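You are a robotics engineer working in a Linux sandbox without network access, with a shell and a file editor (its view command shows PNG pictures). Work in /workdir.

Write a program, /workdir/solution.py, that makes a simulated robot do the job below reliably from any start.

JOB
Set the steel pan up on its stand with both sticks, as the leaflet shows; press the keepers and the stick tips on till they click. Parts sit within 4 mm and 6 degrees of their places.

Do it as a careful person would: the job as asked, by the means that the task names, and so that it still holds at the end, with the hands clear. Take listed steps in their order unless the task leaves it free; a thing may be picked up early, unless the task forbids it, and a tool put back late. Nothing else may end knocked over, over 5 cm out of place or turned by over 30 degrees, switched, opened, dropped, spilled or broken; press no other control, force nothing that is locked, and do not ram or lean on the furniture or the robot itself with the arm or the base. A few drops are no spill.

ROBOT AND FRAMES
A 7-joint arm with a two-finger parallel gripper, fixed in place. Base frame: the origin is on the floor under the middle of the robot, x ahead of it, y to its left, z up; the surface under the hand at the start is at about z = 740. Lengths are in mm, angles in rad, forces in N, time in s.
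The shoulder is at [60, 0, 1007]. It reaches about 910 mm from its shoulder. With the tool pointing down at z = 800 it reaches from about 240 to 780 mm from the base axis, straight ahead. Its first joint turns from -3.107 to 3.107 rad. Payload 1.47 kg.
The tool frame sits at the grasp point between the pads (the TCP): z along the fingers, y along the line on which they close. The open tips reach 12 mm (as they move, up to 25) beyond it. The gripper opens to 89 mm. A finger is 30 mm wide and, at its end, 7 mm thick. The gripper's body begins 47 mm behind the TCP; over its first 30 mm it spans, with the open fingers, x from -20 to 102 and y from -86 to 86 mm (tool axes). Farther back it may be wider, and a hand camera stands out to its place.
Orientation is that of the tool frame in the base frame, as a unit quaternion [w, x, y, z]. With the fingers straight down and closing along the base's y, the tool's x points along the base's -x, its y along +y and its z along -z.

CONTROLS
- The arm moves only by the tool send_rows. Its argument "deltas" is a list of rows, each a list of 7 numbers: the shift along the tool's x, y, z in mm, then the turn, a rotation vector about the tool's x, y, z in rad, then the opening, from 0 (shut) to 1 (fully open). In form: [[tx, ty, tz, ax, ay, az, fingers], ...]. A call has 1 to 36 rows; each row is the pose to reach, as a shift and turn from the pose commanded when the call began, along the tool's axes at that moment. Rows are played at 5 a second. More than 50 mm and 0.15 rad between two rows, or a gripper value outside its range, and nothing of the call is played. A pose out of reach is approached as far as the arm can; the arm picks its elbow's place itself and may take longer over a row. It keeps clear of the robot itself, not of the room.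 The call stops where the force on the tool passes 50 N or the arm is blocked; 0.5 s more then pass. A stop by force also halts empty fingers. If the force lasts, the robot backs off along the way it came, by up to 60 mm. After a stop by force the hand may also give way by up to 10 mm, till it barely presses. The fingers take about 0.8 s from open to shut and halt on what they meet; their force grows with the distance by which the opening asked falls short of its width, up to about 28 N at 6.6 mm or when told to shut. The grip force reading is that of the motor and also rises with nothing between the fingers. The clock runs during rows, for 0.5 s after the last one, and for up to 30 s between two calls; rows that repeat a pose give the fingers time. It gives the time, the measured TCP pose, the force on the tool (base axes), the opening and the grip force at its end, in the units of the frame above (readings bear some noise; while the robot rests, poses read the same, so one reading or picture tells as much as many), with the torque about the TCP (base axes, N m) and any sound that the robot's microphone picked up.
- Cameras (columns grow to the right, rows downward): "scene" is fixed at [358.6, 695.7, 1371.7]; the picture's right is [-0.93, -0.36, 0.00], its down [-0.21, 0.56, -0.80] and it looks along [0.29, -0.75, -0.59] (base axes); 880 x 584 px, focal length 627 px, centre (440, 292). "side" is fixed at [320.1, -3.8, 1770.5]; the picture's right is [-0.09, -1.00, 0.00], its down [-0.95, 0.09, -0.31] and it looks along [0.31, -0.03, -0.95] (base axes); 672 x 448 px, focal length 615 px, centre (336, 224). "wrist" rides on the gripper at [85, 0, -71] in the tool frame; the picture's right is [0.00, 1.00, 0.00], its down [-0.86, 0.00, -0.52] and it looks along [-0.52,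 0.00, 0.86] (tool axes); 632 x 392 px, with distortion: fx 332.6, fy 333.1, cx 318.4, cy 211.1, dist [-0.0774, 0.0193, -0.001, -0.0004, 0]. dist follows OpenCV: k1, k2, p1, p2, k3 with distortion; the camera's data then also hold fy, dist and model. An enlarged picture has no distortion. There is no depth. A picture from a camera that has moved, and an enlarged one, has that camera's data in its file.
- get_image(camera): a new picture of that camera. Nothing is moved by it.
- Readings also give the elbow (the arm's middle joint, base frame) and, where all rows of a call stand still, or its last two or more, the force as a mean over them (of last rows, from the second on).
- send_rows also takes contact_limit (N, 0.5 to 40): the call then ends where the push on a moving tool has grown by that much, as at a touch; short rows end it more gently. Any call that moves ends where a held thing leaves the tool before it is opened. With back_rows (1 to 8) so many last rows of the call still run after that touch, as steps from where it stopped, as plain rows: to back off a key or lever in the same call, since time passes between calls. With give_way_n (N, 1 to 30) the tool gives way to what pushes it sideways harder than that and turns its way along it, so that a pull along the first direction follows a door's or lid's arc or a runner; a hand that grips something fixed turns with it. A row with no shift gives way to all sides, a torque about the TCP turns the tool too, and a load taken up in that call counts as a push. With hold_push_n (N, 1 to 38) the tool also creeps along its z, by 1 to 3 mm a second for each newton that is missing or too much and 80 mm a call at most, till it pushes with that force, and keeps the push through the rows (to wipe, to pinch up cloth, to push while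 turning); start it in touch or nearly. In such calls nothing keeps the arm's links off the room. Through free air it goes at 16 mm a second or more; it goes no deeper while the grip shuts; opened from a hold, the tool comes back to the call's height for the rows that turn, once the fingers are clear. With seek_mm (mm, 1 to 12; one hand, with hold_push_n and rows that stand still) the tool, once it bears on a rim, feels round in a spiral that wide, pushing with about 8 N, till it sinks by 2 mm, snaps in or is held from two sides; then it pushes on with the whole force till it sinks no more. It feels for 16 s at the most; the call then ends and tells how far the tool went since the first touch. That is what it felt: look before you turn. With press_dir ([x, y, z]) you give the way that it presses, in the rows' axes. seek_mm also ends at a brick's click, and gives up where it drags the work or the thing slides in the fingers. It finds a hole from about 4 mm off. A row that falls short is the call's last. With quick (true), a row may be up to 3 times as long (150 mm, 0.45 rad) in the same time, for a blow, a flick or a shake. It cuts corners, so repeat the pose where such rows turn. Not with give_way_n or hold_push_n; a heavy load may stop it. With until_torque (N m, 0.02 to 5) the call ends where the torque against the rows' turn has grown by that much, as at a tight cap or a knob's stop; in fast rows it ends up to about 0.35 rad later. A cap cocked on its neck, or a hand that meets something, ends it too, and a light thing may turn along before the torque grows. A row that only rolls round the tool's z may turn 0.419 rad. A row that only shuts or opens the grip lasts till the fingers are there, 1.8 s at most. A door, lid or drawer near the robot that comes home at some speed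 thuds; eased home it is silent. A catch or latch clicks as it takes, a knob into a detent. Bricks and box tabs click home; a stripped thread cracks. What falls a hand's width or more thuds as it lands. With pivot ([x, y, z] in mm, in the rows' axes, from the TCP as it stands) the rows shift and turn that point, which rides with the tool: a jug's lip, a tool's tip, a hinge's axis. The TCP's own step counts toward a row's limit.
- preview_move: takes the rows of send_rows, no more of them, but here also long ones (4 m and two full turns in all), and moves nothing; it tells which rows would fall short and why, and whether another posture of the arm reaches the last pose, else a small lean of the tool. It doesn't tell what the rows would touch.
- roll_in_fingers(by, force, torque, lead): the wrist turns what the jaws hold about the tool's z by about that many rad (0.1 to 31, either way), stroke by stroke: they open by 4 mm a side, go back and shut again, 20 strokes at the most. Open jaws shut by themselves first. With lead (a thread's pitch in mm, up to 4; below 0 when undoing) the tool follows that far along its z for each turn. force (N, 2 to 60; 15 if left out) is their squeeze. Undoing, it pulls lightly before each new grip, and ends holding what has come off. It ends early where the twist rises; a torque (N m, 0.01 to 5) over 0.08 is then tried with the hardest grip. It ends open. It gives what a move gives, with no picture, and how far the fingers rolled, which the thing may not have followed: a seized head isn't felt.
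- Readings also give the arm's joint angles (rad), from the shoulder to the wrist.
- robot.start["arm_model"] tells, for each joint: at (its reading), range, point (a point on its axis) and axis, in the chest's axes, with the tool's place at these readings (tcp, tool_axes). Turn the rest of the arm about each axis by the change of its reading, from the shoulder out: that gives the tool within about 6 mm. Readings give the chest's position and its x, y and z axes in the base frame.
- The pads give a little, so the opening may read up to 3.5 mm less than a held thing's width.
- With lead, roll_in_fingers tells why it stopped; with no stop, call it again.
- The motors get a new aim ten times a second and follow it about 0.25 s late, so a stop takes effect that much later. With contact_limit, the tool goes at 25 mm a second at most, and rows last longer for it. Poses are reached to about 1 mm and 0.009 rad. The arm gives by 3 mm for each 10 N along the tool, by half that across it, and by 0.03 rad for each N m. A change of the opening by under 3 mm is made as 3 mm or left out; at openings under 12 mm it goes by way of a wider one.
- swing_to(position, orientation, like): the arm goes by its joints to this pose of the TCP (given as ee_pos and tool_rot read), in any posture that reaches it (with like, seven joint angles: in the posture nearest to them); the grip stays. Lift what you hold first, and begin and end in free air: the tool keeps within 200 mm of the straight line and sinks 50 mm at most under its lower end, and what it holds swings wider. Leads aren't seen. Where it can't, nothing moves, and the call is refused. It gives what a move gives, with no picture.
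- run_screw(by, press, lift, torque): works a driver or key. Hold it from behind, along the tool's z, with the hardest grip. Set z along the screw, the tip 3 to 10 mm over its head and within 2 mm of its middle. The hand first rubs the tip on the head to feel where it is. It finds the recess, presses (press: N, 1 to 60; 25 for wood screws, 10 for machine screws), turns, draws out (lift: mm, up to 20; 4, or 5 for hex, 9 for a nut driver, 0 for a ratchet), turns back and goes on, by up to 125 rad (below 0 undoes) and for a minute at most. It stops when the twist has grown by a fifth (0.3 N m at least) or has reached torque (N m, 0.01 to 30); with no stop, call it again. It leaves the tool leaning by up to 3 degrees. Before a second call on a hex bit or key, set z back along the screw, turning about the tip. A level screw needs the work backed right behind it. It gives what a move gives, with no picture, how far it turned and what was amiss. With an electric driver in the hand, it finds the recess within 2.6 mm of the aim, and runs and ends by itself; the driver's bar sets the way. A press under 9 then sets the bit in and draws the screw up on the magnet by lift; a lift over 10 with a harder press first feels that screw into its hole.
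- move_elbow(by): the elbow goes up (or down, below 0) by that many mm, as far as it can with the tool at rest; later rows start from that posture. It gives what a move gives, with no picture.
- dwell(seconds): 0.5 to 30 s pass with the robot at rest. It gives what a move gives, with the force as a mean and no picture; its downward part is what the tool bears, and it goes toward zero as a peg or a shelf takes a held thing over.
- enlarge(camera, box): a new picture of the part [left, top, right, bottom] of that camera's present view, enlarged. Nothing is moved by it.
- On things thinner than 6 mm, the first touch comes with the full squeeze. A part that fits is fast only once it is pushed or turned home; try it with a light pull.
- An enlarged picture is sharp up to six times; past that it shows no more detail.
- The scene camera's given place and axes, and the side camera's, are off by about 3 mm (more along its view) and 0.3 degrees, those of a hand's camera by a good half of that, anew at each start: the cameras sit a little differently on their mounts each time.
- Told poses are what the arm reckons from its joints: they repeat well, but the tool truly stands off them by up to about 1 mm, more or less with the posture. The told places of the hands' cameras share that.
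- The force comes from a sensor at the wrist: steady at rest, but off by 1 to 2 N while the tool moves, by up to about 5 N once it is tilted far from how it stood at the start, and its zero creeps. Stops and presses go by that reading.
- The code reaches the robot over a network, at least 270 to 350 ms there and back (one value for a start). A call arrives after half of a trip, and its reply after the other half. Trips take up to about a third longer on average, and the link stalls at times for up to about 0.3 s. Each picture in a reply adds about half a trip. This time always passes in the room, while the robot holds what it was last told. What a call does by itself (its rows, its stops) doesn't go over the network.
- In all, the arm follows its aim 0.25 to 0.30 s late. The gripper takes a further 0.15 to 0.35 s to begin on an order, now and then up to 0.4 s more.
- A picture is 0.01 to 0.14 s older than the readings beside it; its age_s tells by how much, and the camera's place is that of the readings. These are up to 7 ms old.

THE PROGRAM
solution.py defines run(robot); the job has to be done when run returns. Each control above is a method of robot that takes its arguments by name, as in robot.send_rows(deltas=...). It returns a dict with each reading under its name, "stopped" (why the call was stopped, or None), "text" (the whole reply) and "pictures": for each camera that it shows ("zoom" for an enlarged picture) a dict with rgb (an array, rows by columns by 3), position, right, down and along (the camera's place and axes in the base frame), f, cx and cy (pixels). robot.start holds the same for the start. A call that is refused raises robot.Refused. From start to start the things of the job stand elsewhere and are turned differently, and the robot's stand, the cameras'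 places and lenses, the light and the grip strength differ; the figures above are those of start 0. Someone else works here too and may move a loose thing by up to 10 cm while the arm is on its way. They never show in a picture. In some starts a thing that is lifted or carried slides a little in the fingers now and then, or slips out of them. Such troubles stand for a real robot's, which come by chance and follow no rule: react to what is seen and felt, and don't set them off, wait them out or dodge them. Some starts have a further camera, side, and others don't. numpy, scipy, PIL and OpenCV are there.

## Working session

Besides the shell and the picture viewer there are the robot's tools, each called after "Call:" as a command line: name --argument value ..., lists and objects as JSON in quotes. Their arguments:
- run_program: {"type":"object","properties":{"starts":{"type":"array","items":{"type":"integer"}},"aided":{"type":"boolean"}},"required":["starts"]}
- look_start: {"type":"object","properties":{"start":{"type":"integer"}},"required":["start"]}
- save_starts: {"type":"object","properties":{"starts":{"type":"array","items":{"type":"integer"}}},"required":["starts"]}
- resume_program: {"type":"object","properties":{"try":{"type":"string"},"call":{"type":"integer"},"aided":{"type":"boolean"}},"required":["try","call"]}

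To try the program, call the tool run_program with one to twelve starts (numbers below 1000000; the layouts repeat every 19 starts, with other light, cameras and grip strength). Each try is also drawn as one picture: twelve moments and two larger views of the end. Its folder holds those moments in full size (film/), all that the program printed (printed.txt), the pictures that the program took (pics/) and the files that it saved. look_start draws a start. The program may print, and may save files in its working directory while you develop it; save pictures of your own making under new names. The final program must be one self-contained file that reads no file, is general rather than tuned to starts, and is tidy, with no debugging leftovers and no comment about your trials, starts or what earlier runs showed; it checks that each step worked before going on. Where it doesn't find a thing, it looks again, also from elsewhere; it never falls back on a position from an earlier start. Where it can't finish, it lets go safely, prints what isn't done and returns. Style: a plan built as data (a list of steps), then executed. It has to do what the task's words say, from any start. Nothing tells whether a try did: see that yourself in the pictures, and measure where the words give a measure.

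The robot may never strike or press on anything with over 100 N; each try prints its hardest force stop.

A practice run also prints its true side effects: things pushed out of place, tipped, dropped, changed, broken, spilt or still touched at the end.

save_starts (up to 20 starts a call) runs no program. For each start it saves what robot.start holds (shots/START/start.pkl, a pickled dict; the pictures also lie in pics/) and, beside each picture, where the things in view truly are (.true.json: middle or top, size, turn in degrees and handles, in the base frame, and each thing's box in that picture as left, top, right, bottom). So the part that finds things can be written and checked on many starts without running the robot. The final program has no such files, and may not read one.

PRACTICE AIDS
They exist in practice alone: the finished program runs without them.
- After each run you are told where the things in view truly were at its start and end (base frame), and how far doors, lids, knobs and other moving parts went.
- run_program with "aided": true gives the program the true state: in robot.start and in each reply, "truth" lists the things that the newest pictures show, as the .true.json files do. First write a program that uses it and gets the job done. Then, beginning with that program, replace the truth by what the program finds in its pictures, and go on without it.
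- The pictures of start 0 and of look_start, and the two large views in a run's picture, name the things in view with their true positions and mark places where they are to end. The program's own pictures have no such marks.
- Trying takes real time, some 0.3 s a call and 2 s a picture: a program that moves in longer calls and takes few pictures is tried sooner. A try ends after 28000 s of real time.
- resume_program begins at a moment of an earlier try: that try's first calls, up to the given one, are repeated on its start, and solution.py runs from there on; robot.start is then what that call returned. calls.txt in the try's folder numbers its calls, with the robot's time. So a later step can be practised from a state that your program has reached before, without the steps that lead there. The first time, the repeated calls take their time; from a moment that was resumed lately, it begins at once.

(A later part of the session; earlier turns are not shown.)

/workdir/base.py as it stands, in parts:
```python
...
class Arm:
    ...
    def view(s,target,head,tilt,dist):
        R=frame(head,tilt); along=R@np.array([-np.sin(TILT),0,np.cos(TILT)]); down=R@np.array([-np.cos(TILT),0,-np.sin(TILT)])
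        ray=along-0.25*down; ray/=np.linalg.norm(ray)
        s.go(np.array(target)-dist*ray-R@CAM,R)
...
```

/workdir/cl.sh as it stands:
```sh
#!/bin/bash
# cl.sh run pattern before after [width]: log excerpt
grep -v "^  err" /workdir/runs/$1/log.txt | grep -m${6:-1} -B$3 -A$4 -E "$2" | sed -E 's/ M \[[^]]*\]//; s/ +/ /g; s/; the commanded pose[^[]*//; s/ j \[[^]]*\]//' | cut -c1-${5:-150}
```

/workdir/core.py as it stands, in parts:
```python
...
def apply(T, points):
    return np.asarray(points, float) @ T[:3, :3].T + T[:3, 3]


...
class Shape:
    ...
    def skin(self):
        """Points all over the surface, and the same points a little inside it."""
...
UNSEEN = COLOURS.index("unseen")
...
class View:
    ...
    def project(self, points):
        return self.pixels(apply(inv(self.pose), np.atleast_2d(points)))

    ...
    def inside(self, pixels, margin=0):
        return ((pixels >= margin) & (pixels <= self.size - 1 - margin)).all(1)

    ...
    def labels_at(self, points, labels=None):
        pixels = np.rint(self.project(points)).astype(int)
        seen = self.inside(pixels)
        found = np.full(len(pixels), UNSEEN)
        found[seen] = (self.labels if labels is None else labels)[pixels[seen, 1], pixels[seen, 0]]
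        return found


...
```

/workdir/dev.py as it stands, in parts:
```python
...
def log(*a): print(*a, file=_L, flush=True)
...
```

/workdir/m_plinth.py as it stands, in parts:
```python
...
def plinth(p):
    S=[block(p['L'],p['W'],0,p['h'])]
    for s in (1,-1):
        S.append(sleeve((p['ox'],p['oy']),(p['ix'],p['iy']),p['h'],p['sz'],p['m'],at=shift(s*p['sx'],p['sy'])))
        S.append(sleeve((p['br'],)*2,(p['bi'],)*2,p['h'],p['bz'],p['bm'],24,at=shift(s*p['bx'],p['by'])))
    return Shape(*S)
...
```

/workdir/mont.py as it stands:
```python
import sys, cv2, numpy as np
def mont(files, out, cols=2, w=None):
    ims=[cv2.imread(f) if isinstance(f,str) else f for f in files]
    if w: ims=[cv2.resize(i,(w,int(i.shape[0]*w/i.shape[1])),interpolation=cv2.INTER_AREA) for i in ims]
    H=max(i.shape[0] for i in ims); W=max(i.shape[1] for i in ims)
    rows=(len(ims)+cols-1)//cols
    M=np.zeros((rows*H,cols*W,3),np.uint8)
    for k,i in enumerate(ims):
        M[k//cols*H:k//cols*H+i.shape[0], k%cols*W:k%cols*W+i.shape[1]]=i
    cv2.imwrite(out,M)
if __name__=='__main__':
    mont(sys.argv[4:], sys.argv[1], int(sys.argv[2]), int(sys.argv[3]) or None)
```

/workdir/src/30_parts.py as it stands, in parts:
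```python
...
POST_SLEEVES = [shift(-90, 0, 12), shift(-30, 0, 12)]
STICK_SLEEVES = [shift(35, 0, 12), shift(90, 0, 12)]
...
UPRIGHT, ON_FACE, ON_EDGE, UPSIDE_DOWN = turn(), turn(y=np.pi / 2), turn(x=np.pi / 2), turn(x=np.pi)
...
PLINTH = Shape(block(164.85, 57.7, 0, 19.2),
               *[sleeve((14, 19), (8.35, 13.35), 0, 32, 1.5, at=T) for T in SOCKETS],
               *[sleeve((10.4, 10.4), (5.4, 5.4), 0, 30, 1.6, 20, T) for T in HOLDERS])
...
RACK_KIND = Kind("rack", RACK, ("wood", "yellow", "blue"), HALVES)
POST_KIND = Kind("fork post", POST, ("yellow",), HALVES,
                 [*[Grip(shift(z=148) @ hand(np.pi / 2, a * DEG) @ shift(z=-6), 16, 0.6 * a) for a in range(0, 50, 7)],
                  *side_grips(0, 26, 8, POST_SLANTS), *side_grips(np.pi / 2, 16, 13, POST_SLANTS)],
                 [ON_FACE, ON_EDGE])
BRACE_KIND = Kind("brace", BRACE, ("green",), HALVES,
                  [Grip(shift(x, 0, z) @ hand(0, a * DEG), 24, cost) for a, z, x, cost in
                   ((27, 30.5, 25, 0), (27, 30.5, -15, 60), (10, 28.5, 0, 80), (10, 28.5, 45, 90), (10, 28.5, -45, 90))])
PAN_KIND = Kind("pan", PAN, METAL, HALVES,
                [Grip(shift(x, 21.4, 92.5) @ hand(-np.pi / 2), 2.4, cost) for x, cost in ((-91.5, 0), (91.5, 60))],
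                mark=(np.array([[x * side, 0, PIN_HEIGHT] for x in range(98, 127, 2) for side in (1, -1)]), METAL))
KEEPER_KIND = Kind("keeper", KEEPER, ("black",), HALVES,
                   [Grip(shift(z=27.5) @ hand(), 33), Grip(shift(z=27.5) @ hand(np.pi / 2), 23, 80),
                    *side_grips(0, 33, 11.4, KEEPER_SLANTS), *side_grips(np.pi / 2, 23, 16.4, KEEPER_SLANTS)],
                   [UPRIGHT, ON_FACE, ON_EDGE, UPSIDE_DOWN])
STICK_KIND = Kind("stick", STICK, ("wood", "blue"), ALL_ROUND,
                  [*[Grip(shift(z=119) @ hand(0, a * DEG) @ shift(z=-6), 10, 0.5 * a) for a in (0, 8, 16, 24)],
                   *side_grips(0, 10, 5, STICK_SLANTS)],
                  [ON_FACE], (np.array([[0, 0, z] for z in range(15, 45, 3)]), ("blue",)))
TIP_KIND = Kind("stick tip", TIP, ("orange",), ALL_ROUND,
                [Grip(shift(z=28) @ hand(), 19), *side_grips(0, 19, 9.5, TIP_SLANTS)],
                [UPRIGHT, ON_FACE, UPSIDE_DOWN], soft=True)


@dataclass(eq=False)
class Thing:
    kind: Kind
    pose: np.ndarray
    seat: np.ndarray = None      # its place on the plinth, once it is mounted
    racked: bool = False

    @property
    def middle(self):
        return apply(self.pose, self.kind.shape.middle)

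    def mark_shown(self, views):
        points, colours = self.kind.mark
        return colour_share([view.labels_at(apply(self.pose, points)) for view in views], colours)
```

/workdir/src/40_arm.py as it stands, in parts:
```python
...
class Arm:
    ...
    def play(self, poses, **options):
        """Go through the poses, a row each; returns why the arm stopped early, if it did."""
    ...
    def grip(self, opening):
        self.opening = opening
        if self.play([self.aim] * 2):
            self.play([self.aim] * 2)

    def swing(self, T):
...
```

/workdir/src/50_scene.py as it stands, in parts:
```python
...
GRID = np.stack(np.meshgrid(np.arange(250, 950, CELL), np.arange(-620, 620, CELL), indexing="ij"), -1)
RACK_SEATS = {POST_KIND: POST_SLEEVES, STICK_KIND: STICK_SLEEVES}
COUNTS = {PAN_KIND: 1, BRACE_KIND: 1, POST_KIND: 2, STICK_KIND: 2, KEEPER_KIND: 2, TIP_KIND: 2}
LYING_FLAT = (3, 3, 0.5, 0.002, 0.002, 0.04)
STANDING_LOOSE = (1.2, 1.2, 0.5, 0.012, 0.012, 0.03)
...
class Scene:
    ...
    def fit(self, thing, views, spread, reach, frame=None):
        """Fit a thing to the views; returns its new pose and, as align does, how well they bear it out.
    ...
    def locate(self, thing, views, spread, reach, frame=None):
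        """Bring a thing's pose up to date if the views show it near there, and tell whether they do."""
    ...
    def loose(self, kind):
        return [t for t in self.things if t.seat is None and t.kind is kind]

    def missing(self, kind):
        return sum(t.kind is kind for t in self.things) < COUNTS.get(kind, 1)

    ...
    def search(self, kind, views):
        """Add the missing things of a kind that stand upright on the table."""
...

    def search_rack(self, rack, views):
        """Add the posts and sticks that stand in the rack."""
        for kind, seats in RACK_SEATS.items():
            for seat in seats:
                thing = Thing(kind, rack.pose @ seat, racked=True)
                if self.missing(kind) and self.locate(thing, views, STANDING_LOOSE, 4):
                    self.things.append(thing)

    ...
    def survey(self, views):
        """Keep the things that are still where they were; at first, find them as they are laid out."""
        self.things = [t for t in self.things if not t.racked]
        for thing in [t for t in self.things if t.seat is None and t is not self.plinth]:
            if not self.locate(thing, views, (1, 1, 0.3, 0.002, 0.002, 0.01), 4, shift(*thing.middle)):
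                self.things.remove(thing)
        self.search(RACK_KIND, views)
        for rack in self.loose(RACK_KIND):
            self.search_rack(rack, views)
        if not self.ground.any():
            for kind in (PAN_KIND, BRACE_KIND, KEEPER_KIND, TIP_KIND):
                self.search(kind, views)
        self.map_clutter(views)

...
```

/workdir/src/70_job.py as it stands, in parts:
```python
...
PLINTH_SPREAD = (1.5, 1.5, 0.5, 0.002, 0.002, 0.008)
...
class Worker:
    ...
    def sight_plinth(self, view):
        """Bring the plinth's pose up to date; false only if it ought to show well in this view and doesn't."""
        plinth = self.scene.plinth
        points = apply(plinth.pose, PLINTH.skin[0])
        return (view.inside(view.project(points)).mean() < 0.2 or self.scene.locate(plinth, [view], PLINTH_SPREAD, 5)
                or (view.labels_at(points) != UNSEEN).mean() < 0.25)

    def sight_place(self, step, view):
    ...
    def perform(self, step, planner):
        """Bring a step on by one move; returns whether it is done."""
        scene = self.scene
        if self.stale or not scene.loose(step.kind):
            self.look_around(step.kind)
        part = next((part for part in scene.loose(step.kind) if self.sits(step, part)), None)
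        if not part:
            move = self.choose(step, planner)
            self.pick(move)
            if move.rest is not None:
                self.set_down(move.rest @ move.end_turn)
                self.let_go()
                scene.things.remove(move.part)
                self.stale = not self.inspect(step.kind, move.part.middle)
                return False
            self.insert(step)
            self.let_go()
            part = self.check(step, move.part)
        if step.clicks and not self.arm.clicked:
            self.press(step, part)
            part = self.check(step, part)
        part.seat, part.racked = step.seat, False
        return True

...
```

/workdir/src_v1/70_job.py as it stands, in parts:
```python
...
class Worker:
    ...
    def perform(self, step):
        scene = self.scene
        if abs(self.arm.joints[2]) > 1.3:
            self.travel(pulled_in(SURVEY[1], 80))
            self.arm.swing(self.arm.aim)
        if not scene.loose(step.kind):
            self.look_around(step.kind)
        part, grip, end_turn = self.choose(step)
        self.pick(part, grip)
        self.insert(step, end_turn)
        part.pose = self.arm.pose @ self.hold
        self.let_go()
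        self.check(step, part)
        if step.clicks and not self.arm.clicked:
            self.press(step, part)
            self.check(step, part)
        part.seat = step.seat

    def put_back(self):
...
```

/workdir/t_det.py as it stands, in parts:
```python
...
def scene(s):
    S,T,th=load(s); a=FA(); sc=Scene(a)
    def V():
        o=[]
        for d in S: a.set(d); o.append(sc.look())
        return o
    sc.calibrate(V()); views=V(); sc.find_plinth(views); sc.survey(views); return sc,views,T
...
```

```bash
cd /workdir; python3 - <<'E'
import re
def sub(f,a,b):
    s=open(f).read(); assert s.count(a)==1,(f,a,s.count(a)); open(f,'w').write(s.replace(a,b))
sub('src/40_arm.py','''        if self.play([self.aim] * 2):
            self.play([self.aim] * 2)
''','''        for _ in range(5):
            if not self.play([self.aim] * 2):
                return
''')
sub('src/30_parts.py','''    racked: bool = False

    @property
    def middle(self):
        return apply(self.pose, self.kind.shape.middle)
''','''
    @property
    def middle(self):
        return apply(self.pose, self.kind.shape.middle)

    @property
    def racked(self):
        return self.kind in RACK_SEATS and self.seat is None and self.pose[2, 2] > 0.97
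''')
sub('src/30_parts.py','''                [UPRIGHT, ON_FACE, UPSIDE_DOWN], soft=True)
''','''                [UPRIGHT, ON_FACE, UPSIDE_DOWN], soft=True)
COUNTS = {PAN_KIND: 1, BRACE_KIND: 1, POST_KIND: 2, STICK_KIND: 2, KEEPER_KIND: 2, TIP_KIND: 2}
RACK_SEATS = {POST_KIND: POST_SLEEVES, STICK_KIND: STICK_SLEEVES}
''')
sub('src/50_scene.py','''RACK_SEATS = {POST_KIND: POST_SLEEVES, STICK_KIND: STICK_SLEEVES}
COUNTS = {PAN_KIND: 1, BRACE_KIND: 1, POST_KIND: 2, STICK_KIND: 2, KEEPER_KIND: 2, TIP_KIND: 2}
''','')
sub('src/50_scene.py','''    def search_rack(self, rack, views):
        """Add the posts and sticks that stand in the rack."""
        for kind, seats in RACK_SEATS.items():
            for seat in seats:
                thing = Thing(kind, rack.pose @ seat, racked=True)
''','''    def search_rack(self, views):
        """Add the rack, and the posts and sticks that stand in it."""
        self.things = [t for t in self.things if not t.racked]
        self.search(RACK_KIND, views)
        for rack, (kind, seats) in product(self.loose(RACK_KIND), RACK_SEATS.items()):
            for seat in seats:
                thing = Thing(kind, rack.pose @ seat)
''')
sub('src/50_scene.py','''        self.things = [t for t in self.things if not t.racked]
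        for thing in [t for t in self.things if t.seat is None and t is not self.plinth]:
''','''        for thing in [t for t in self.things if t.seat is None and t is not self.plinth and not t.racked]:
''')
sub('src/50_scene.py','''        self.search(RACK_KIND, views)
        for rack in self.loose(RACK_KIND):
            self.search_rack(rack, views)
''','''        if self.missing(RACK_KIND):
            self.search_rack(views)
''')
sub('src/70_job.py','''        part.seat, part.racked = step.seat, False
''','''        part.seat = step.seat
''')
sub('src/70_job.py','''        plinth = self.scene.plinth
        points = apply(plinth.pose, PLINTH.skin[0])
        return (view.inside(view.project(points)).mean() < 0.2 or self.scene.locate(plinth, [view], PLINTH_SPREAD, 5)
                or (view.labels_at(points) != UNSEEN).mean() < 0.25)
''','''        scene, plinth = self.scene, self.scene.plinth
        return (view.inside(view.project(apply(plinth.pose, PLINTH.skin[0]))).mean() < 0.2
                or scene.locate(plinth, [view], PLINTH_SPREAD, 5) or scene.fit(plinth, [view], PLINTH_SPREAD, 5)[2] > -12)
''')
E
bash build.sh; python3 t_det.py 20 21 26 | cut -c1-400; cat summ.sh; cat > /tmp/x.txt <<'E'
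E
tail -30 runs/033_start4/printed.txt
```

```text
20 12 6.3s z740.0 1077 inth 1.0/-0(0.88 0.93) rack 1.8/-0(0.82 0.96) post 1.5/-1(0.90 0.91) post 1.7/-0(0.86 0.89) tick 1.6/-0(0.96 0.84) tick 0.8/-0(0.91 0.72) pan 2.2/0(0.98 0.98) race 1.8/-0(0.93 0.94) eper 0.1/-0(1.00 0.89) eper 0.5/-0(1.00 0.88)  tip 0.8/0(1.00 0.75)  tip 1.5/0(1.00 0.76) REJ []
21 12 6.2s z740.0 851 inth 0.8/0(0.87 0.94) rack 1.3/-0(0.78 0.92) post 0.9/-1(0.82 0.91) post 1.0/-1(0.90 0.95) tick 1.3/-0(1.00 0.69) tick 0.3/-0(1.00 0.73) pan 1.0/-0(0.97 0.98) race 0.8/0(0.92 0.97) eper 0.4/-0(1.00 0.86) eper 0.3/-0(1.00 0.88)  tip 0.6/-0(1.00 0.81)  tip 1.3/-0(1.00 0.82) REJ []
26 12 6.1s z740.0 1028 inth 1.2/-0(0.92 0.93) rack 0.9/-0(0.81 0.94) post 1.1/-0(0.90 0.92) post 1.1/-0(0.77 0.88) tick 1.0/-0(0.81 0.70) tick 1.1/-0(0.84 0.73) pan 2.1/0(0.99 0.98) race 2.0/-0(0.95 0.95) eper 0.7/0(1.00 0.92) eper 1.8/0(1.00 0.89)  tip 5.2/0(0.63 0.65)  tip 1.2/0(1.00 0.81) REJ []
#!/bin/bash
# summ.sh NNN : compact digest of the logs of one run_program call
for d in $(ls -d /workdir/runs/$1_start* | sort -t t -k3 -n); do
  echo "== ${d##*/} short:$(grep SHORT $d/log.txt | awk '{printf " %.0f",$2}') snaps $(grep -c 'heard.*snap' $d/log.txt) maxF $(grep -o 'F \[[^]]*\]' $d/log.txt | tr -d 'F[],' | awk '{f=sqrt($1*$1+$2*$2+$3*$3); if(f>m)m=f} END{printf "%.0f",m}')"
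  grep -E " NO |heard|stopped|reach|TROUBLE in (pick|insert|check|press|look|put|recover)" $d/log.txt | grep -v -E "sup 0.00|touch|snap" | sed -E 's/ M \[[^]]*\]//' | cut -c1-${2:-170} | head -${3:-8}
done
(let go at [482. 224. 805.] )
right keeper: the keeper has left the fingers
(let go at [581. 134. 928.] )
left stick: the stick has left the fingers
right stick tip: the fingers closed to 26.0 mm on the stick tip
Done.
```

Call:
run_program --starts '[32,33,34,35,36,37]'

```text
start 32: the program ran to its end; ended at 522 s after 219 calls; force stops 0; side effects: none; picture: runs/034_start32/film.png
truly, at the start (base frame, mm): steel pan plinth middle [587.0, -62.0, 766.0], turned -109.0 degrees; yellow fork post middle [721.0, 369.0, 835.0], turned -100.0 degrees; pan stick middle [700.0, 246.0, 819.0], turned -100.0 degrees; yellow fork post middle [711.0, 310.0, 835.0], turned -100.0 degrees; pan stick middle [691.0, 192.0, 819.0], turned -100.0 degrees; green brace middle [754.0, -86.0, 746.0], turned -94.0 degrees; steel pan middle [636.0, -376.0, 791.0], turned -8.0 degrees; black keeper middle [503.0, 346.0, 748.0], turned -119.0 degrees; orange stick tip middle [515.0, 282.0, 750.0], turned -109.0 degrees; black keeper middle [559.0, 222.0, 748.0], turned -62.0 degrees; orange stick tip middle [614.0, 212.0, 750.0], turned -67.0 degrees
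truly, at the end (base frame, mm): steel pan plinth middle [587.0, -62.0, 766.0], turned -109.0 degrees; yellow fork post middle [625.0, 44.0, 843.0], turned -109.0 degrees; pan stick middle [600.0, 90.0, 827.0], turned -169.0 degrees; yellow fork post middle [550.0, -167.0, 843.0], turned -109.0 degrees; pan stick middle [502.0, -189.0, 827.0], turned -109.0 degrees; green brace middle [587.0, -62.0, 798.0], turned 71.0 degrees; steel pan middle [587.0, -61.0, 869.0], turned 71.0 degrees; black keeper middle [625.0, 44.0, 923.0], turned -110.0 degrees; orange stick tip middle [502.0, -189.0, 889.0], turned -144.0 degrees; black keeper middle [550.0, -167.0, 923.0], turned 71.0 degrees; orange stick tip middle [600.0, 90.0, 889.0], turned 11.0 degrees
right stick tip: the stick tip is not where it was
Done.

start 33: the program ran to its end; ended at 782 s after 338 calls; force stops 0; side effects: none; picture: runs/034_start33/film.png
truly, at the start (base frame, mm): steel pan plinth middle [577.0, -26.0, 766.0], turned -93.0 degrees; yellow fork post middle [710.0, 392.0, 835.0], turned -94.0 degrees; pan stick middle [701.0, 267.0, 819.0], turned -94.0 degrees; yellow fork post middle [706.0, 332.0, 835.0], turned -94.0 degrees; pan stick middle [698.0, 212.0, 819.0], turned -94.0 degrees; green brace middle [757.0, -75.0, 746.0], turned -121.0 degrees; steel pan middle [603.0, -374.0, 791.0], turned -1.0 degrees; black keeper middle [628.0, 356.0, 748.0], turned -89.0 degrees; orange stick tip middle [482.0, 205.0, 750.0], turned -83.0 degrees; black keeper middle [627.0, 301.0, 748.0], turned -119.0 degrees; orange stick tip middle [524.0, 225.0, 750.0], turned -95.0 degrees; post holder middle [704.0, 302.0, 758.0], turned -94.0 degrees
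truly, at the end (base frame, mm): steel pan plinth middle [577.0, -26.0, 766.0], turned -93.0 degrees; yellow fork post middle [584.0, 86.0, 843.0], turned -93.0 degrees; pan stick middle [548.0, 123.0, 827.0], turned -153.0 degrees; yellow fork post middle [571.0, -138.0, 843.0], turned -93.0 degrees; pan stick middle [531.0, -172.0, 827.0], turned -90.0 degrees; green brace middle [578.0, -27.0, 798.0], turned -93.0 degrees; steel pan middle [577.0, -24.0, 869.0], turned 87.0 degrees; black keeper middle [571.0, -138.0, 923.0], turned 87.0 degrees; orange stick tip middle [552.0, -167.0, 770.0], turned -58.0 degrees; black keeper middle [584.0, 86.0, 923.0], turned -93.0 degrees; orange stick tip middle [531.0, -172.0, 889.0], turned -98.0 degrees
right stick tip: the fingers closed to 15.7 mm on the stick tip
right stick tip: the right stick tip doesn't sit in its place
left stick tip: the stick tip can't be taken where it lies
left stick tip: the stick tip can't be taken where it lies
left stick tip: the stick tip can't be taken where it lies
left stick tip: the stick tip can't be taken where it lies
left stick tip: the stick tip can't be taken where it lies
left stick tip: the stick tip can't be taken where it lies
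left stick tip: the stick tip can't be taken where it lies
left stick tip: the stick tip can't be taken where it lies
left stick tip: the stick tip can't be taken where it lies
left stick tip: the stick tip can't be taken where it lies
left stick tip: the stick tip can't be taken where it lies
left stick tip: the stick tip can't be taken where it lies
left stick tip: the stick tip can't be taken where it lies
left stick tip: the stick tip can't be taken where it lies
Not done: left stick tip

start 34: the program ran to its end; ended at 503 s after 214 calls; force stops 0; side effects: none; picture: runs/034_start34/film.png
truly, at the start (base frame, mm): steel pan plinth middle [605.0, -34.0, 766.0], turned -98.0 degrees; yellow fork post middle [718.0, 389.0, 835.0], turned -93.0 degrees; pan stick middle [713.0, 264.0, 819.0], turned -93.0 degrees; yellow fork post middle [716.0, 329.0, 835.0], turned -93.0 degrees; pan stick middle [710.0, 209.0, 819.0], turned -93.0 degrees; green brace middle [752.0, -21.0, 746.0], turned -91.0 degrees; steel pan middle [622.0, -390.0, 791.0], turned -30.0 degrees; black keeper middle [540.0, 353.0, 748.0], turned -84.0 degrees; orange stick tip middle [650.0, 243.0, 750.0], turned -96.0 degrees; black keeper middle [510.0, 182.0, 748.0], turned -82.0 degrees; orange stick tip middle [592.0, 186.0, 750.0], turned -126.0 degrees
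truly, at the end (base frame, mm): steel pan plinth middle [605.0, -34.0, 766.0], turned -98.0 degrees; yellow fork post middle [619.0, 78.0, 843.0], turned -98.0 degrees; pan stick middle [586.0, 118.0, 827.0], turned -160.0 degrees; yellow fork post middle [590.0, -145.0, 843.0], turned -97.0 degrees; pan stick middle [547.0, -175.0, 827.0], turned -80.0 degrees; green brace middle [605.0, -34.0, 798.0], turned -98.0 degrees; steel pan middle [605.0, -33.0, 869.0], turned 82.0 degrees; black keeper middle [619.0, 78.0, 923.0], turned -98.0 degrees; orange stick tip middle [547.0, -175.0, 889.0], turned -77.0 degrees; black keeper middle [590.0, -145.0, 923.0], turned 83.0 degrees; orange stick tip middle [586.0, 118.0, 889.0], turned 48.0 degrees
right stick tip: the fingers closed to 14.5 mm on the stick tip
Done.

start 35: the program ran to its end; ended at 507 s after 220 calls; force stops 0; side effects: none; picture: runs/034_start35/film.png
truly, at the start (base frame, mm): steel pan plinth middle [603.0, -14.0, 766.0], turned -84.0 degrees; yellow fork post middle [684.0, 400.0, 835.0], turned -92.0 degrees; pan stick middle [679.0, 275.0, 819.0], turned -92.0 degrees; yellow fork post middle [682.0, 340.0, 835.0], turned -92.0 degrees; pan stick middle [677.0, 220.0, 819.0], turned -92.0 degrees; green brace middle [721.0, -62.0, 746.0], turned -90.0 degrees; steel pan middle [662.0, -372.0, 791.0], turned 22.0 degrees; black keeper middle [568.0, 371.0, 748.0], turned -111.0 degrees; orange stick tip middle [712.0, 167.0, 750.0], turned -70.0 degrees; black keeper middle [517.0, 206.0, 748.0], turned -107.0 degrees; orange stick tip middle [574.0, 223.0, 750.0], turned -88.0 degrees
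truly, at the end (base frame, mm): steel pan plinth middle [603.0, -14.0, 766.0], turned -84.0 degrees; yellow fork post middle [591.0, 98.0, 843.0], turned -84.0 degrees; pan stick middle [550.0, 130.0, 827.0], turned -146.0 degrees; yellow fork post middle [614.0, -125.0, 843.0], turned -84.0 degrees; pan stick middle [580.0, -164.0, 827.0], turned -90.0 degrees; green brace middle [603.0, -14.0, 798.0], turned -84.0 degrees; steel pan middle [603.0, -14.0, 869.0], turned 96.0 degrees; black keeper middle [591.0, 98.0, 923.0], turned -84.0 degrees; orange stick tip middle [550.0, 130.0, 890.0], turned -66.0 degrees; black keeper middle [614.0, -125.0, 923.0], turned 96.0 degrees; orange stick tip middle [580.0, -164.0, 889.0], turned -78.0 degrees
right stick tip: the stick tip is not where it was
Done.

start 36: the program ran to its end; ended at 452 s after 192 calls; force stops 0; side effects: none; picture: runs/034_start36/film.png
truly, at the start (base frame, mm): steel pan plinth middle [635.0, -51.0, 766.0], turned -92.0 degrees; yellow fork post middle [740.0, 370.0, 835.0], turned -104.0 degrees; pan stick middle [710.0, 248.0, 819.0], turned -104.0 degrees; yellow fork post middle [725.0, 311.0, 835.0], turned -104.0 degrees; pan stick middle [697.0, 195.0, 819.0], turned -104.0 degrees; green brace middle [772.0, -43.0, 746.0], turned -89.0 degrees; steel pan middle [661.0, -369.0, 791.0], turned 14.0 degrees; black keeper middle [550.0, 316.0, 748.0], turned -127.0 degrees; orange stick tip middle [468.0, 173.0, 750.0], turned -119.0 degrees; black keeper middle [542.0, 224.0, 748.0], turned -68.0 degrees; orange stick tip middle [519.0, 145.0, 750.0], turned -78.0 degrees
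truly, at the end (base frame, mm): steel pan plinth middle [635.0, -51.0, 766.0], turned -92.0 degrees; yellow fork post middle [638.0, 61.0, 843.0], turned -92.0 degrees; pan stick middle [601.0, 98.0, 827.0], turned -153.0 degrees; yellow fork post middle [632.0, -163.0, 843.0], turned -92.0 degrees; pan stick middle [592.0, -197.0, 827.0], turned -92.0 degrees; green brace middle [636.0, -51.0, 798.0], turned -92.0 degrees; steel pan middle [635.0, -51.0, 869.0], turned 88.0 degrees; black keeper middle [632.0, -163.0, 923.0], turned 88.0 degrees; orange stick tip middle [601.0, 98.0, 890.0], turned 149.0 degrees; black keeper middle [638.0, 61.0, 923.0], turned -92.0 degrees; orange stick tip middle [592.0, -197.0, 889.0], turned -80.0 degrees
Done.

start 37: the program ran to its end; ended at 533 s after 222 calls; force stops 0; side effects: none; picture: runs/034_start37/film.png
truly, at the start (base frame, mm): steel pan plinth middle [577.0, -42.0, 766.0], turned -87.0 degrees; yellow fork post middle [681.0, 368.0, 835.0], turned -88.0 degrees; pan stick middle [685.0, 243.0, 819.0], turned -88.0 degrees; yellow fork post middle [683.0, 308.0, 835.0], turned -88.0 degrees; pan stick middle [686.0, 188.0, 819.0], turned -88.0 degrees; green brace middle [704.0, -37.0, 746.0], turned -92.0 degrees; steel pan middle [643.0, -385.0, 791.0], turned 13.0 degrees; black keeper middle [560.0, 398.0, 748.0], turned -121.0 degrees; orange stick tip middle [479.0, 191.0, 750.0], turned -51.0 degrees; black keeper middle [541.0, 179.0, 748.0], turned -84.0 degrees; orange stick tip middle [616.0, 211.0, 750.0], turned -74.0 degrees
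truly, at the end (base frame, mm): steel pan plinth middle [577.0, -42.0, 766.0], turned -86.0 degrees; yellow fork post middle [570.0, 70.0, 843.0], turned -87.0 degrees; pan stick middle [530.0, 103.0, 827.0], turned -131.0 degrees; yellow fork post middle [584.0, -154.0, 843.0], turned -86.0 degrees; pan stick middle [548.0, -192.0, 827.0], turned -71.0 degrees; green brace middle [577.0, -42.0, 798.0], turned -86.0 degrees; steel pan middle [577.0, -42.0, 869.0], turned 93.0 degrees; black keeper middle [570.0, 70.0, 923.0], turned -86.0 degrees; orange stick tip middle [548.0, -192.0, 889.0], turned -47.0 degrees; black keeper middle [584.0, -154.0, 923.0], turned 94.0 degrees; orange stick tip middle [530.0, 103.0, 889.0], turned -115.0 degrees
brace: the brace is not where it was
Done.
```

```bash
cd /workdir; ./cl.sh 034_start33 "fingers closed to" 10 75 190; echo; ./cl.sh 034_start34 "fingers closed to" 8 3 190
```

```text
PERFORM right stick tip cpu 25
 chose grip 0 cost 9 [482. 206. 768.] tilt 0 cam +0.0 over 0 -> seat [ 529. -172. 907.] tilt 0 cam +0.0 j [0. 1. 0.6] over 0
PICK cpu 26
 route [[520, 154, 943], [501, 180, 943], [482, 206, 943], [482, 206, 841]] gap 27
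 mv 364s [481.4, 206.1, 840.9] F [0.3, 0.0, -0.1] w 36.7 0.1 
 see [48] stick tip OK [-0.3 -0.4 0. ] [-0. 0. 0.] sup 1.00 col 0.95 at [482.2 205.3 740.1]
 mv 366s [481.9, 205.1, 795.6] F [0.4, 0.2, 0.0] w 36.7 0.1 
 see [49] stick tip OK [ 0.3 -0.1 0. ] [-0. 0. 0.] sup 1.00 col 0.95 at [482.5 205.3 740.1]
 mv 370s [482.2, 205.6, 768.4] F [0.4, 0.3, 0.1] w 36.7 0.1 
 mv 372s [482.4, 205.6, 768.7] F [0.4, 0.3, 0.1] w 15.7 19.8 
 TROUBLE in pick the fingers closed to 15.7 mm on the stick tip
 TROUBLE in perform the fingers closed to 15.7 mm on the stick tip
STATE 152 recover
RECOVER cpu 26
 mv 373s [482.4, 205.6, 768.8] F [0.3, 0.2, 0.1] w 24.0 0.1 
 mv 377s [482.5, 205.7, 828.4] F [0.6, 0.2, 0.0] w 24.0 0.1 
STATE 154 perform
PERFORM right stick tip cpu 26
LOOK_AROUND stick tip cpu 26
 route [[526, 243, 954], [570, 280, 1080]] gap 15
 mv 379s [570.9, 279.8, 1080.1] F [0.1, -0.6, 0.8] w 88.8 0.0 
 route [[570, 0, 1080]] gap 30
 mv 382s [569.8, 0.6, 1079.7] F [0.3, -0.5, 0.7] w 88.8 0.0 
 route [[570, -280, 1080]] gap 30
 mv 386s [569.6, -279.7, 1080.7] F [0.7, -0.5, 0.7] w 88.8 0.2 
 chose grip 0 cost 9 [482. 205. 768.] tilt 0 cam -0.0 over 0 -> seat [ 531. -171. 907.] tilt 0 cam +0.0 j [0. 1. 0.6] over 0
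PICK cpu 28
 route [[513, -239, 1080], [498, -17, 961], [482, 205, 841]] gap 8
 mv 392s [483.0, 205.9, 840.9] F [0.2, 0.2, 0.4] w 36.7 0.1 
 see [53] stick tip OK [-0.2 0. 0. ] [-0. -0. -0.] sup 1.00 col 0.96 at [482.1 205.3 740.1]
 mv 394s [483.1, 205.9, 795.6] F [0.1, 0.4, 0.5] w 36.7 0.1 
 see [54] stick tip OK [0.3 0.1 0. ] [-0. 0. 0.] sup 1.00 col 0.97 at [482.3 205.6 740.1]
 mv 398s [483.3, 205.3, 767.9] F [0.3, 0.2, 0.1] w 36.7 0.0 
 mv 400s [483.4, 205.5, 768.2] F [0.1, 0.0, 0.0] w 23.5 1.6 stopped in row 2: the held thing left the tool
 mv 402s [483.4, 205.5, 768.1] F [0.2, 0.1, 0.0] w 18.1 2.1 
 mv 404s [483.6, 205.9, 806.3] F [0.0, 0.2, 0.2] w 18.1 2.8 
STATE 168 insert
INSERT right stick tip cpu 28
 route [[357, 145, 806], [465, -147, 941], [531, -171, 941]] gap 11
 mv 410s [530.4, -171.4, 940.3] F [0.1, 0.1, 0.1] w 18.1 2.1 
 see [55] stick tip OK [-1.9 0.3 -0.5] [-0. 1.1 0. ] sup 1.00 col 0.98 at [ 528.5 -171.5 911.8]
 HELD 55 stick tip 1.00/11 1.00/13 0.57/4 0.63/7 
 see [55] plinth OK [ 0.6 -0. -0.1] [0. 0. 0.2] sup 0.93 col 0.74 at [577.3 -26. 740. ]
 see [55] stick OK [ 0. 0.1 -0. ] [ 0. -0. 0.] sup 0.96 col 0.84 at [ 531.2 -171.6 760. ]
 mv 412s [532.9, -171.4, 933.9] F [-0.2, 0.0, 0.4] w 18.1 3.2 
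 see [56] stick tip OK [ 0. 0.1 -0. ] [ 0.1 -0.3 0. ] sup 1.00 col 0.98 at [ 530.4 -171.9 903.1]
 HELD 56 stick tip 1.00/10 1.00/16 0.49/-1 0.49/-0 SLID [-4.35 0.23 2.78 0. 0.05 -0. ]
 see [56] plinth OK [-0. -0. -0.2] [0. 0. 0.1] sup 0.93 col 0.73 at [577.3 -26. 740. ]
 see [56] stick OK [ 0. 0.1 -0. ] [-0. 0.1 0. ] sup 1.00 col 0.88 at [ 531.3 -171.6 760. ]
 mv 415s [535.7, -169.9, 935.0] F [0.5, 0.2, -0.1] w 18.1 2.5 
 see [57] stick tip OK [-0.3 -0.5 0.3] [ 0. -0.2 0. ] sup 1.00 col 0.96 at [ 530.9 -171.6 904.8]
 HELD 57 stick tip 1.00/17 1.00/17 0.60/5 0.41/-5 
 see [57] plinth OK [ 0. -0.3 -0.1] [0. 0. 0.] sup 0.97 col 0.70 at [576.9 -26. 740. ]
 see [57] stick OK [ 0. 0. -0.] [ 0. 0.1 -0. ] sup 1.00 col 0.93 at [ 531. -171.6 760. ]
 mv 419s [536.2, -169.8, 915.3] F [1.2, -0.2, 0.7] w 18.4 3.9 stopped in row 14: touch 
 SHORT 6.4
 mv 421s [536.3, -169.9, 915.4] F [0.9, 0.0, 0.2] w 18.4 25.6 
 mv 424s [536.7, -170.4, 915.3] F [0.4, 0.2, 1.3] w 18.4 26.2 stopped in row 8: touch 
 PUSHED False 6.4
 mv 425s [535.6, -169.8, 914.8] F [0.3, 0.6, -0.1] w 26.5 0.1 ['heard: thud']
 mv 429s [537.8, -168.7, 974.8] F [0.3, 0.0, 0.1] w 26.5 0.0 
CHECK right stick tip cpu 29
 see [58] plinth OK [-0.2 0. -0.1] [-0. 0. -0.] sup 0.96 col 0.66 at [577. -25.8 740. ]
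 see [58] stick tip NO [-0.6 -0.2 0.7] [ 0. -0. 0.] sup 0.16 col -1.00 at [ 531. -171.5 878.7]
 mv 431s [514.4, -161.4, 1024.8] F [0.1, 0.2, 0.2] w 26.5 0.1 
 see [59] plinth OK [-0. 0.2 -0. ] [0. 0. 0.] sup 0.99 col 0.55 at [577.2 -25.8 740. ]
 see [59] stick tip NO [-0.8 2.8 0.1] [-0.1 -0. -0. ] sup 0.24 col -1.00 at [ 531.3 -171.5 878.7]
INSPECT stick tip cpu 30
 route [[522, -170, 944]] gap 17
 mv 433s [521.0, -170.9, 943.8] F [0.2, -0.4, -0.2] w 88.8 0.0 
 route [[522, -170, 964], [525, -169, 964], [528, -168, 964], [531, -167, 964], [534, -165, 964], [537, -164, 964], [537, -164, 944]] gap 21
 mv 439s [537.3, -163.6, 943.8] F [0.6, 0.2, -0.2] w 88.8 0.1 
 route [[537, -164, 964], [536, -166, 964], [535, -168, 964], [535, -170, 964], [534, -172, 964], [533, -175, 964], [532, -177, 964], [531, -179, 964], [530, -181, 964], [530, -181, 944]] ga
 mv 448s [529.7, -181.1, 943.7] F [0.2, -0.5, 0.2] w 88.8 0.1 
 route [[530, -181, 964], [529, -179, 964], [528, -177, 964], [527, -175, 964], [526, -173, 964], [526, -170, 964], [525, -168, 964], [524, -166, 964], [523, -164, 964], [522, -162, 964], [5
 mv 457s [522.4, -163.1, 963.8] F [0.2, -0.2, 0.6] w 88.8 0.1 
 mv 458s [521.7, -161.5, 943.3] F [0.1, -0.3, 0.7] w 88.8 0.0 
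 IDENT [60, 61, 62, 63] stick tip near [ 531. -172. 889.] -> None 1.3s 0.32/-28 0.36/-31 0.34/-24 0.36/-20 0.36/-21 0.42/-11
 TROUBLE in check the right stick tip doesn't sit in its place
 TROUBLE in perform the right stick tip doesn't sit in its place
STATE 191 recover
RECOVER cpu 32
 mv 461s [521.6, -161.5, 943.4] F [0.1, -0.5, 0.8] w 88.8 0.1 
 mv 465s [502.7, -155.8, 999.1] F [-0.2, -0.1, 0.7] w 88.8 0.1 
STATE 193 perform
PERFORM right stick tip cpu 32

PICK cpu 26
 route [[584, 144, 946], [589, 165, 946], [594, 187, 946], [594, 187, 841]] gap 20
 mv 365s [593.7, 187.0, 841.0] F [0.4, 0.0, -0.1] w 36.8 0.1 
 see [52] stick tip OK [-2. 1.5 0.1] [ 0. -0. 0.] sup 1.00 col 0.95 at [591.3 186.6 740.2]
 mv 368s [590.8, 186.3, 795.1] F [0.9, 0.5, -0.3] w 36.8 0.0 
 see [53] stick tip OK [-0.4 -0.4 0.2] [ 0. -0. 0.] sup 1.00 col 0.97 at [591.4 186. 740.3]
 mv 371s [590.9, 185.5, 768.1] F [0.5, 0.3, -0.5] w 36.8 0.0 
 mv 374s [591.1, 185.6, 768.3] F [0.5, 0.3, -0.6] w 14.5 27.5 
 TROUBLE in pick the fingers closed to 14.5 mm on the stick tip
 TROUBLE in perform the fingers closed to 14.5 mm on the stick tip
STATE 159 recover
RECOVER cpu 26
```

View /workdir/runs/034_start33/film.png

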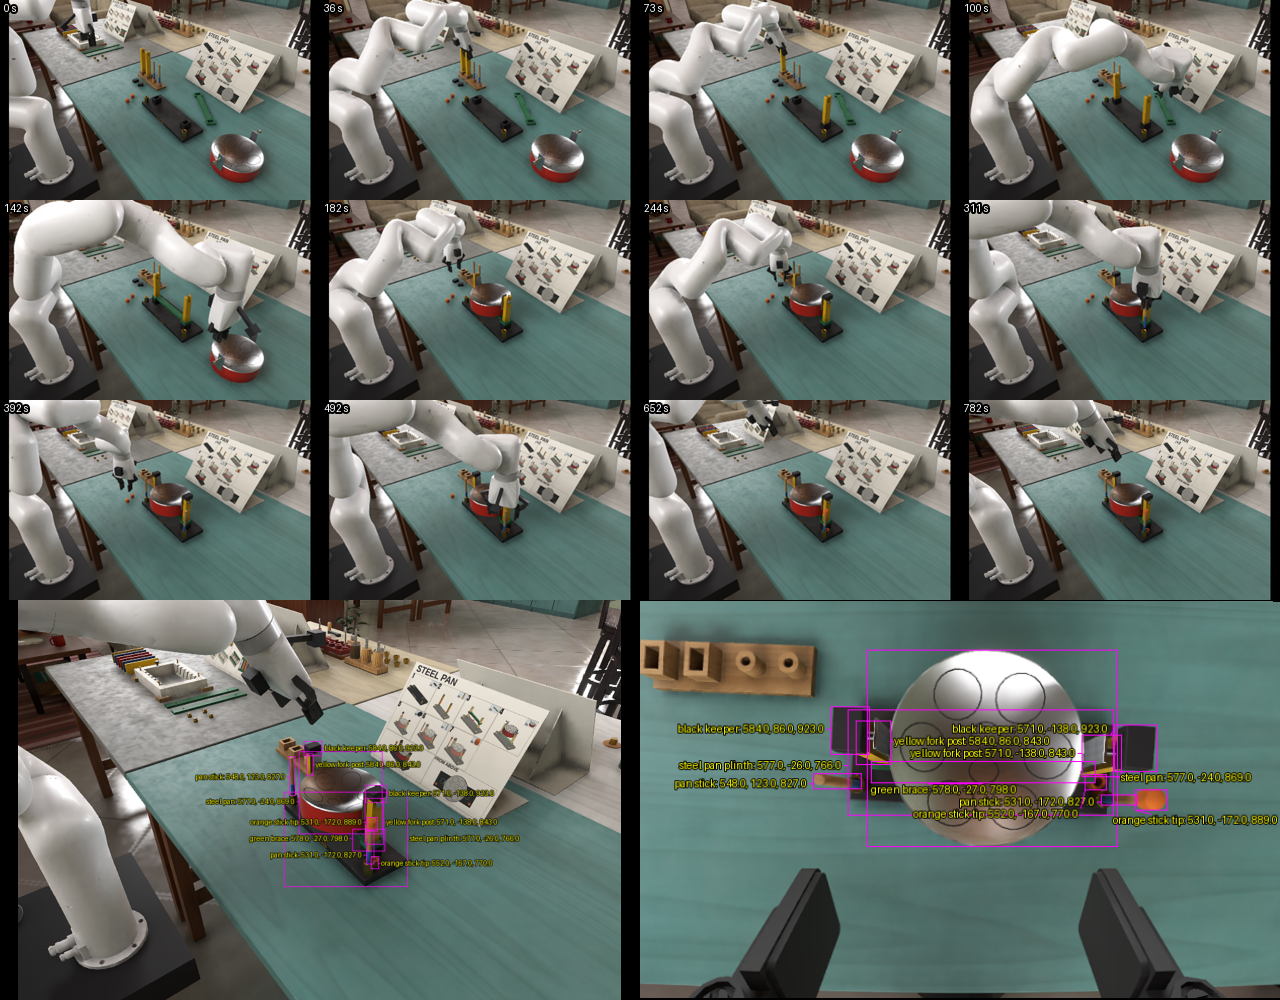

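```bash
cd /workdir; python3 - <<'E'
import glob,re
for f in sorted(glob.glob('runs/02[01]_*/log.txt')+glob.glob('runs/03[34]_*/log.txt')):
    L=[l for l in open(f) if not l.startswith('  err')]; out=[]
    for i,l in enumerate(L):
        if 'PUSHED' in l:
            sh=next(x for x in L[i::-1] if 'SHORT' in x).split()[1]
            j=max(k for k in range(i) if 'SHORT' in L[k])
            w=re.search(r' w (\S+) (\S+)',L[j-1]).groups(); w2=re.search(r' w (\S+) (\S+)',L[i-1]).groups()
            nxt=''.join(L[i+1:i+4]); sit=next((x for x in L[i:i+14] if 'SITS' in x),'')
            out.append('%s>%s w%s/%s %s%s%s'%(sh,l.split()[2],w[0],w2[0],'S' if 'snap' in ''.join(L[j-1:i]) else '','THUD' if 'thud' in nxt else '',re.findall(r'(-?[\d.]+) *\]',sit)[0] if sit else '?'))
    print(f[5:-8],' | '.join(out))
E
python3 mont.py /tmp/a.png 3 600 runs/034_start33/o055.jpg runs/034_start33/o056.jpg runs/034_start33/o057.jpg
```

```text
020_start11 
020_start12 
020_start13 
020_start14 
020_start15 
020_start16 
020_start17 
020_start18 
020_start3 
020_start5 
020_start6 
020_start7 
021_start14 9.1>-1.1 w18.7/18.7 S-0.1 | 10.2>2.2 w18.7/18.7 S0.2
021_start17 11.6>4.3 w18.9/18.9 3.7 | 10.4>3.7 w18.3/18.3 3.8
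021_start6 11.9>4.3 w18.8/18.8 3.7 | 11.8>4.0 w18.8/18.8 3.8
033_start3 10.7>4.6 w18.9/18.9 3.4 | 10.9>3.1 w18.2/18.2 3.2
033_start4 8.5>-2.3 w18.8/18.8 S-0.1 | 9.2>-1.2 w18.8/18.8 S0.2
033_start5 10.6>3.1 w18.7/18.7 1.7 | 11.3>3.9 w18.5/18.5 3.3
034_start32 11.6>4.2 w18.9/18.9 3.2 | 12.2>4.2 w18.9/18.9 3.1
034_start33 6.4>6.4 w18.4/18.4 THUD? | 8.2>3.5 w18.9/18.9 3.3
034_start34 11.2>3.8 w18.9/18.9 4.9 | 10.0>3.3 w18.5/18.5 4.
034_start35 11.6>8.4 w18.4/18.4 ? | 7.7>4.7 w18.4/18.4 ? | 5.5>4.8 w18.4/18.4 3.7 | 11.1>2.0 w18.8/18.8 S0.6
034_start36 11.2>3.7 w18.7/18.7 3.6 | 12.3>4.8 w18.3/18.3 4.1
034_start37 10.4>1.9 w18.7/18.7 3.2 | 10.8>3.2 w18.7/18.7 3.3
```

View /tmp/a.png

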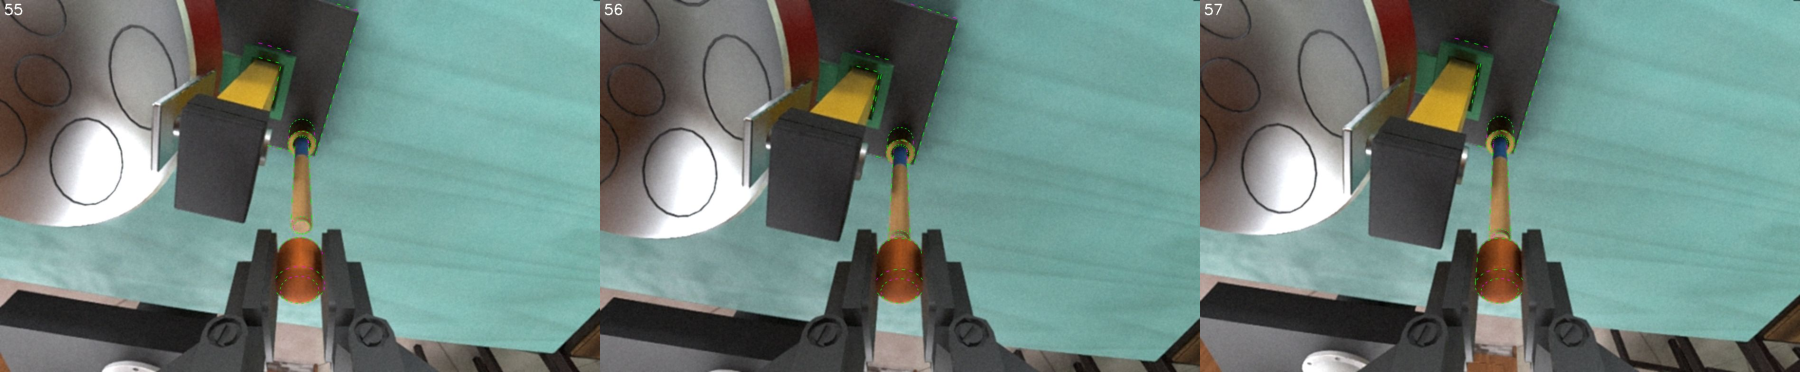

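```bash
cd /workdir; ./cl.sh 034_start35 "SHORT 11.6" 12 42 170; grep -n "PUSHED False" -B5 runs/034_start33/log.txt | cut -c1-250
```

```text
 see [60] stick OK [ 0. -0.1 -0. ] [ 0.1 0.2 -0. ] sup 1.00 col 0.87 at [ 579.5 -164.7 760. ]
 mv 421s [579.0, -166.1, 934.6] F [-0.4, 0.2, 0.5] w 17.6 3.1 
 see [61] stick tip OK [-0.3 0.1 0.6] [ 0. -0.3 0. ] sup 1.00 col 0.98 at [ 580.1 -165.3 905.7]
 HELD 61 stick tip 1.00/16 1.00/17 0.62/7 0.67/9 
 see [61] plinth OK [ 0.1 -0.3 -0.1] [-0. 0. 0.1] sup 0.97 col 0.83 at [602.6 -13.8 740. ]
 see [61] stick OK [-0.1 -0.1 0.1] [-0. -0.4 -0. ] sup 1.00 col 0.81 at [ 579.3 -164.9 760.1]
 mv 423s [579.0, -166.3, 933.1] F [-0.2, 0.2, 0.4] w 18.4 2.7 
 see [62] stick tip OK [-0. 0.1 1.4] [ 0.3 0.1 -0. ] sup 1.00 col 0.98 at [ 580. -165.4 905. ]
 HELD 62 stick tip 1.00/18 1.00/20 0.54/2 0.59/5 
 see [62] plinth OK [ 0.1 -0.2 -0.1] [-0. 0. 0.1] sup 0.99 col 0.83 at [602.4 -13.9 740. ]
 see [62] stick OK [ 0. -0. -0.] [-0. 0.1 0. ] sup 1.00 col 0.84 at [ 579.3 -165. 760. ]
 mv 427s [578.8, -165.3, 918.4] F [-0.1, 0.2, 1.7] w 18.4 4.3 stopped in row 13: touch 
 SHORT 11.6
 mv 429s [578.7, -165.4, 918.7] F [-0.3, 0.3, 1.2] w 18.4 26.2 
 mv 432s [580.6, -167.6, 915.2] F [-0.9, -0.2, 1.6] w 18.4 26.1 stopped in row 10: touch 
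 PUSHED False 8.4
 mv 434s [577.8, -165.9, 933.2] F [-0.5, 0.0, 0.0] w 18.4 26.5 
 see [63] stick tip OK [ 0.5 -0.4 0.9] [-0. -1.8 -0. ] sup 1.00 col 0.98 at [ 579.5 -165.2 904.6]
 HELD 63 stick tip 1.00/21 1.00/17 0.70/11 0.48/-1 
 see [63] plinth OK [ 0. -0. -0.1] [-0. 0. 0.1] sup 0.97 col 0.81 at [602.3 -14. 740. ]
 see [63] stick OK [-0. -0. 0.] [-0. -0.1 -0. ] sup 0.95 col 0.73 at [ 579.6 -165.1 760. ]
 mv 438s [579.1, -165.4, 915.1] F [-0.4, 0.1, 1.0] w 18.4 25.9 stopped in row 12: touch 
 SHORT 7.7
 mv 439s [579.1, -165.4, 915.1] F [-0.4, 0.0, 0.7] w 18.4 26.0 
 mv 442s [579.0, -165.9, 912.1] F [-0.3, 0.2, 1.5] w 18.4 26.5 stopped in row 9: touch 
 PUSHED False 4.7
 mv 444s [577.9, -164.9, 934.1] F [-0.4, 0.2, 0.3] w 18.4 26.2 
 see [64] stick tip OK [ 0.4 -0.1 1.2] [ 0. -0.2 0. ] sup 1.00 col 0.98 at [ 578.4 -164.7 905.7]
 HELD 64 stick tip 1.00/22 1.00/23 0.59/5 0.52/1 
 see [64] plinth OK [-0.1 0. -0.1] [-0. 0. -0.1] sup 0.92 col 0.86 at [602.4 -13.9 740. ]
 see [64] stick OK [ 0. -0.1 -0.1] [-0.2 0.1 0. ] sup 1.00 col 0.78 at [ 579.5 -165. 759.9]
 mv 448s [579.2, -165.7, 912.6] F [-0.7, 0.1, 1.1] w 18.4 25.9 stopped in row 14: touch 
 SHORT 5.5
 mv 449s [579.3, -165.7, 912.6] F [-0.9, 0.1, 0.8] w 18.4 25.8 
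 mv 452s [580.0, -166.2, 911.9] F [-0.5, 0.1, 1.4] w 18.4 25.8 stopped in row 8: touch 
 PUSHED False 4.8
 mv 453s [578.7, -165.8, 912.1] F [-0.3, 0.3, 0.4] w 26.4 0.1 
 mv 456s [575.6, -169.4, 971.3] F [-0.3, 0.1, 0.2] w 26.4 0.0 
CHECK right stick tip cpu 32
 see [65] plinth OK [ 0.3 0.3 -0.1] [-0. 0. 0.1] sup 0.97 col 0.73 at [602.7 -14.1 740. ]
 see [65] stick tip OK [-1.3 0.2 3.7] [ 0. -0.2 0. ] sup 0.96 col 0.97 at [ 578.8 -165.8 882.4]
 SITS right stick tip True [-1.3 0.2 3.7] [ 0. -0.2 0. ]
PRESS right stick tip cpu 32
 route [[577, -168, 957], [579, -166, 943]] gap 6
 mv 460s [578.7, -166.3, 943.3] F [-0.3, 0.4, 0.4] w 0.0 21.2 
 mv 464s [578.9, -165.2, 924.1] F [-0.4, 0.3, 2.3] w 0.0 20.6 stopped in row 18: touch ['heard: snap']
 mv 465s [577.5, -165.5, 933.4] F [-0.4, 0.3, 0.1] w 0.0 21.0 
 mv 468s [578.1, -165.9, 987.6] F [-0.4, 0.2, 0.2] w 0.0 21.3 
CHECK right stick tip cpu 33
 see [66] plinth OK [-0.3 -0.5 -0.3] [0. 0. 0.1] sup 1.00 col 0.82 at [602.1 -13.8 740. ]
 see [66] stick tip OK [0.4 0.5 0.1] [-0.1 -0.1 -0. ] sup 1.00 col 0.94 at [ 579.8 -164.4 878.8]
 SITS right stick tip True [0.4 0.5 0.1] [-0.1 -0.1 -0. ]
STATE 202 perform
PERFORM left stick tip cpu 33
 chose grip 0 cost 13 [712. 166. 768.] tilt 0 cam +0.0 over 0 -> seat [549. 129. 907.] tilt 0 cam +0.0 j [0. 1. 1.2] over 0
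455-  mv 419s [536.2, -169.8, 915.3] F [1.2, -0.2, 0.7] M [0.02, 0.08, -0.01] w 18.4 3.9 j [-0.2 -0.1 -0.   1.  -0.5] stopped in row 14: touch 
456-  SHORT 6.4
457-  mv 421s [536.3, -169.9, 915.4] F [0.9, 0.0, 0.2] M [0.0, 0.03, -0.01] w 18.4 25.6 j [-0.2 -0.1 -0.   1.  -0.5]  
458-  err [ 0.1 -0.1  0.1] [-0.  0. -0.]
459-  mv 424s [536.7, -170.4, 915.3] F [0.4, 0.2, 1.3] M [-0.04, 0.03, -0.01] w 18.4 26.2 j [-0.2 -0.1 -0.   1.  -0.5] stopped in row 8: touch 
460:  PUSHED False 6.4
```

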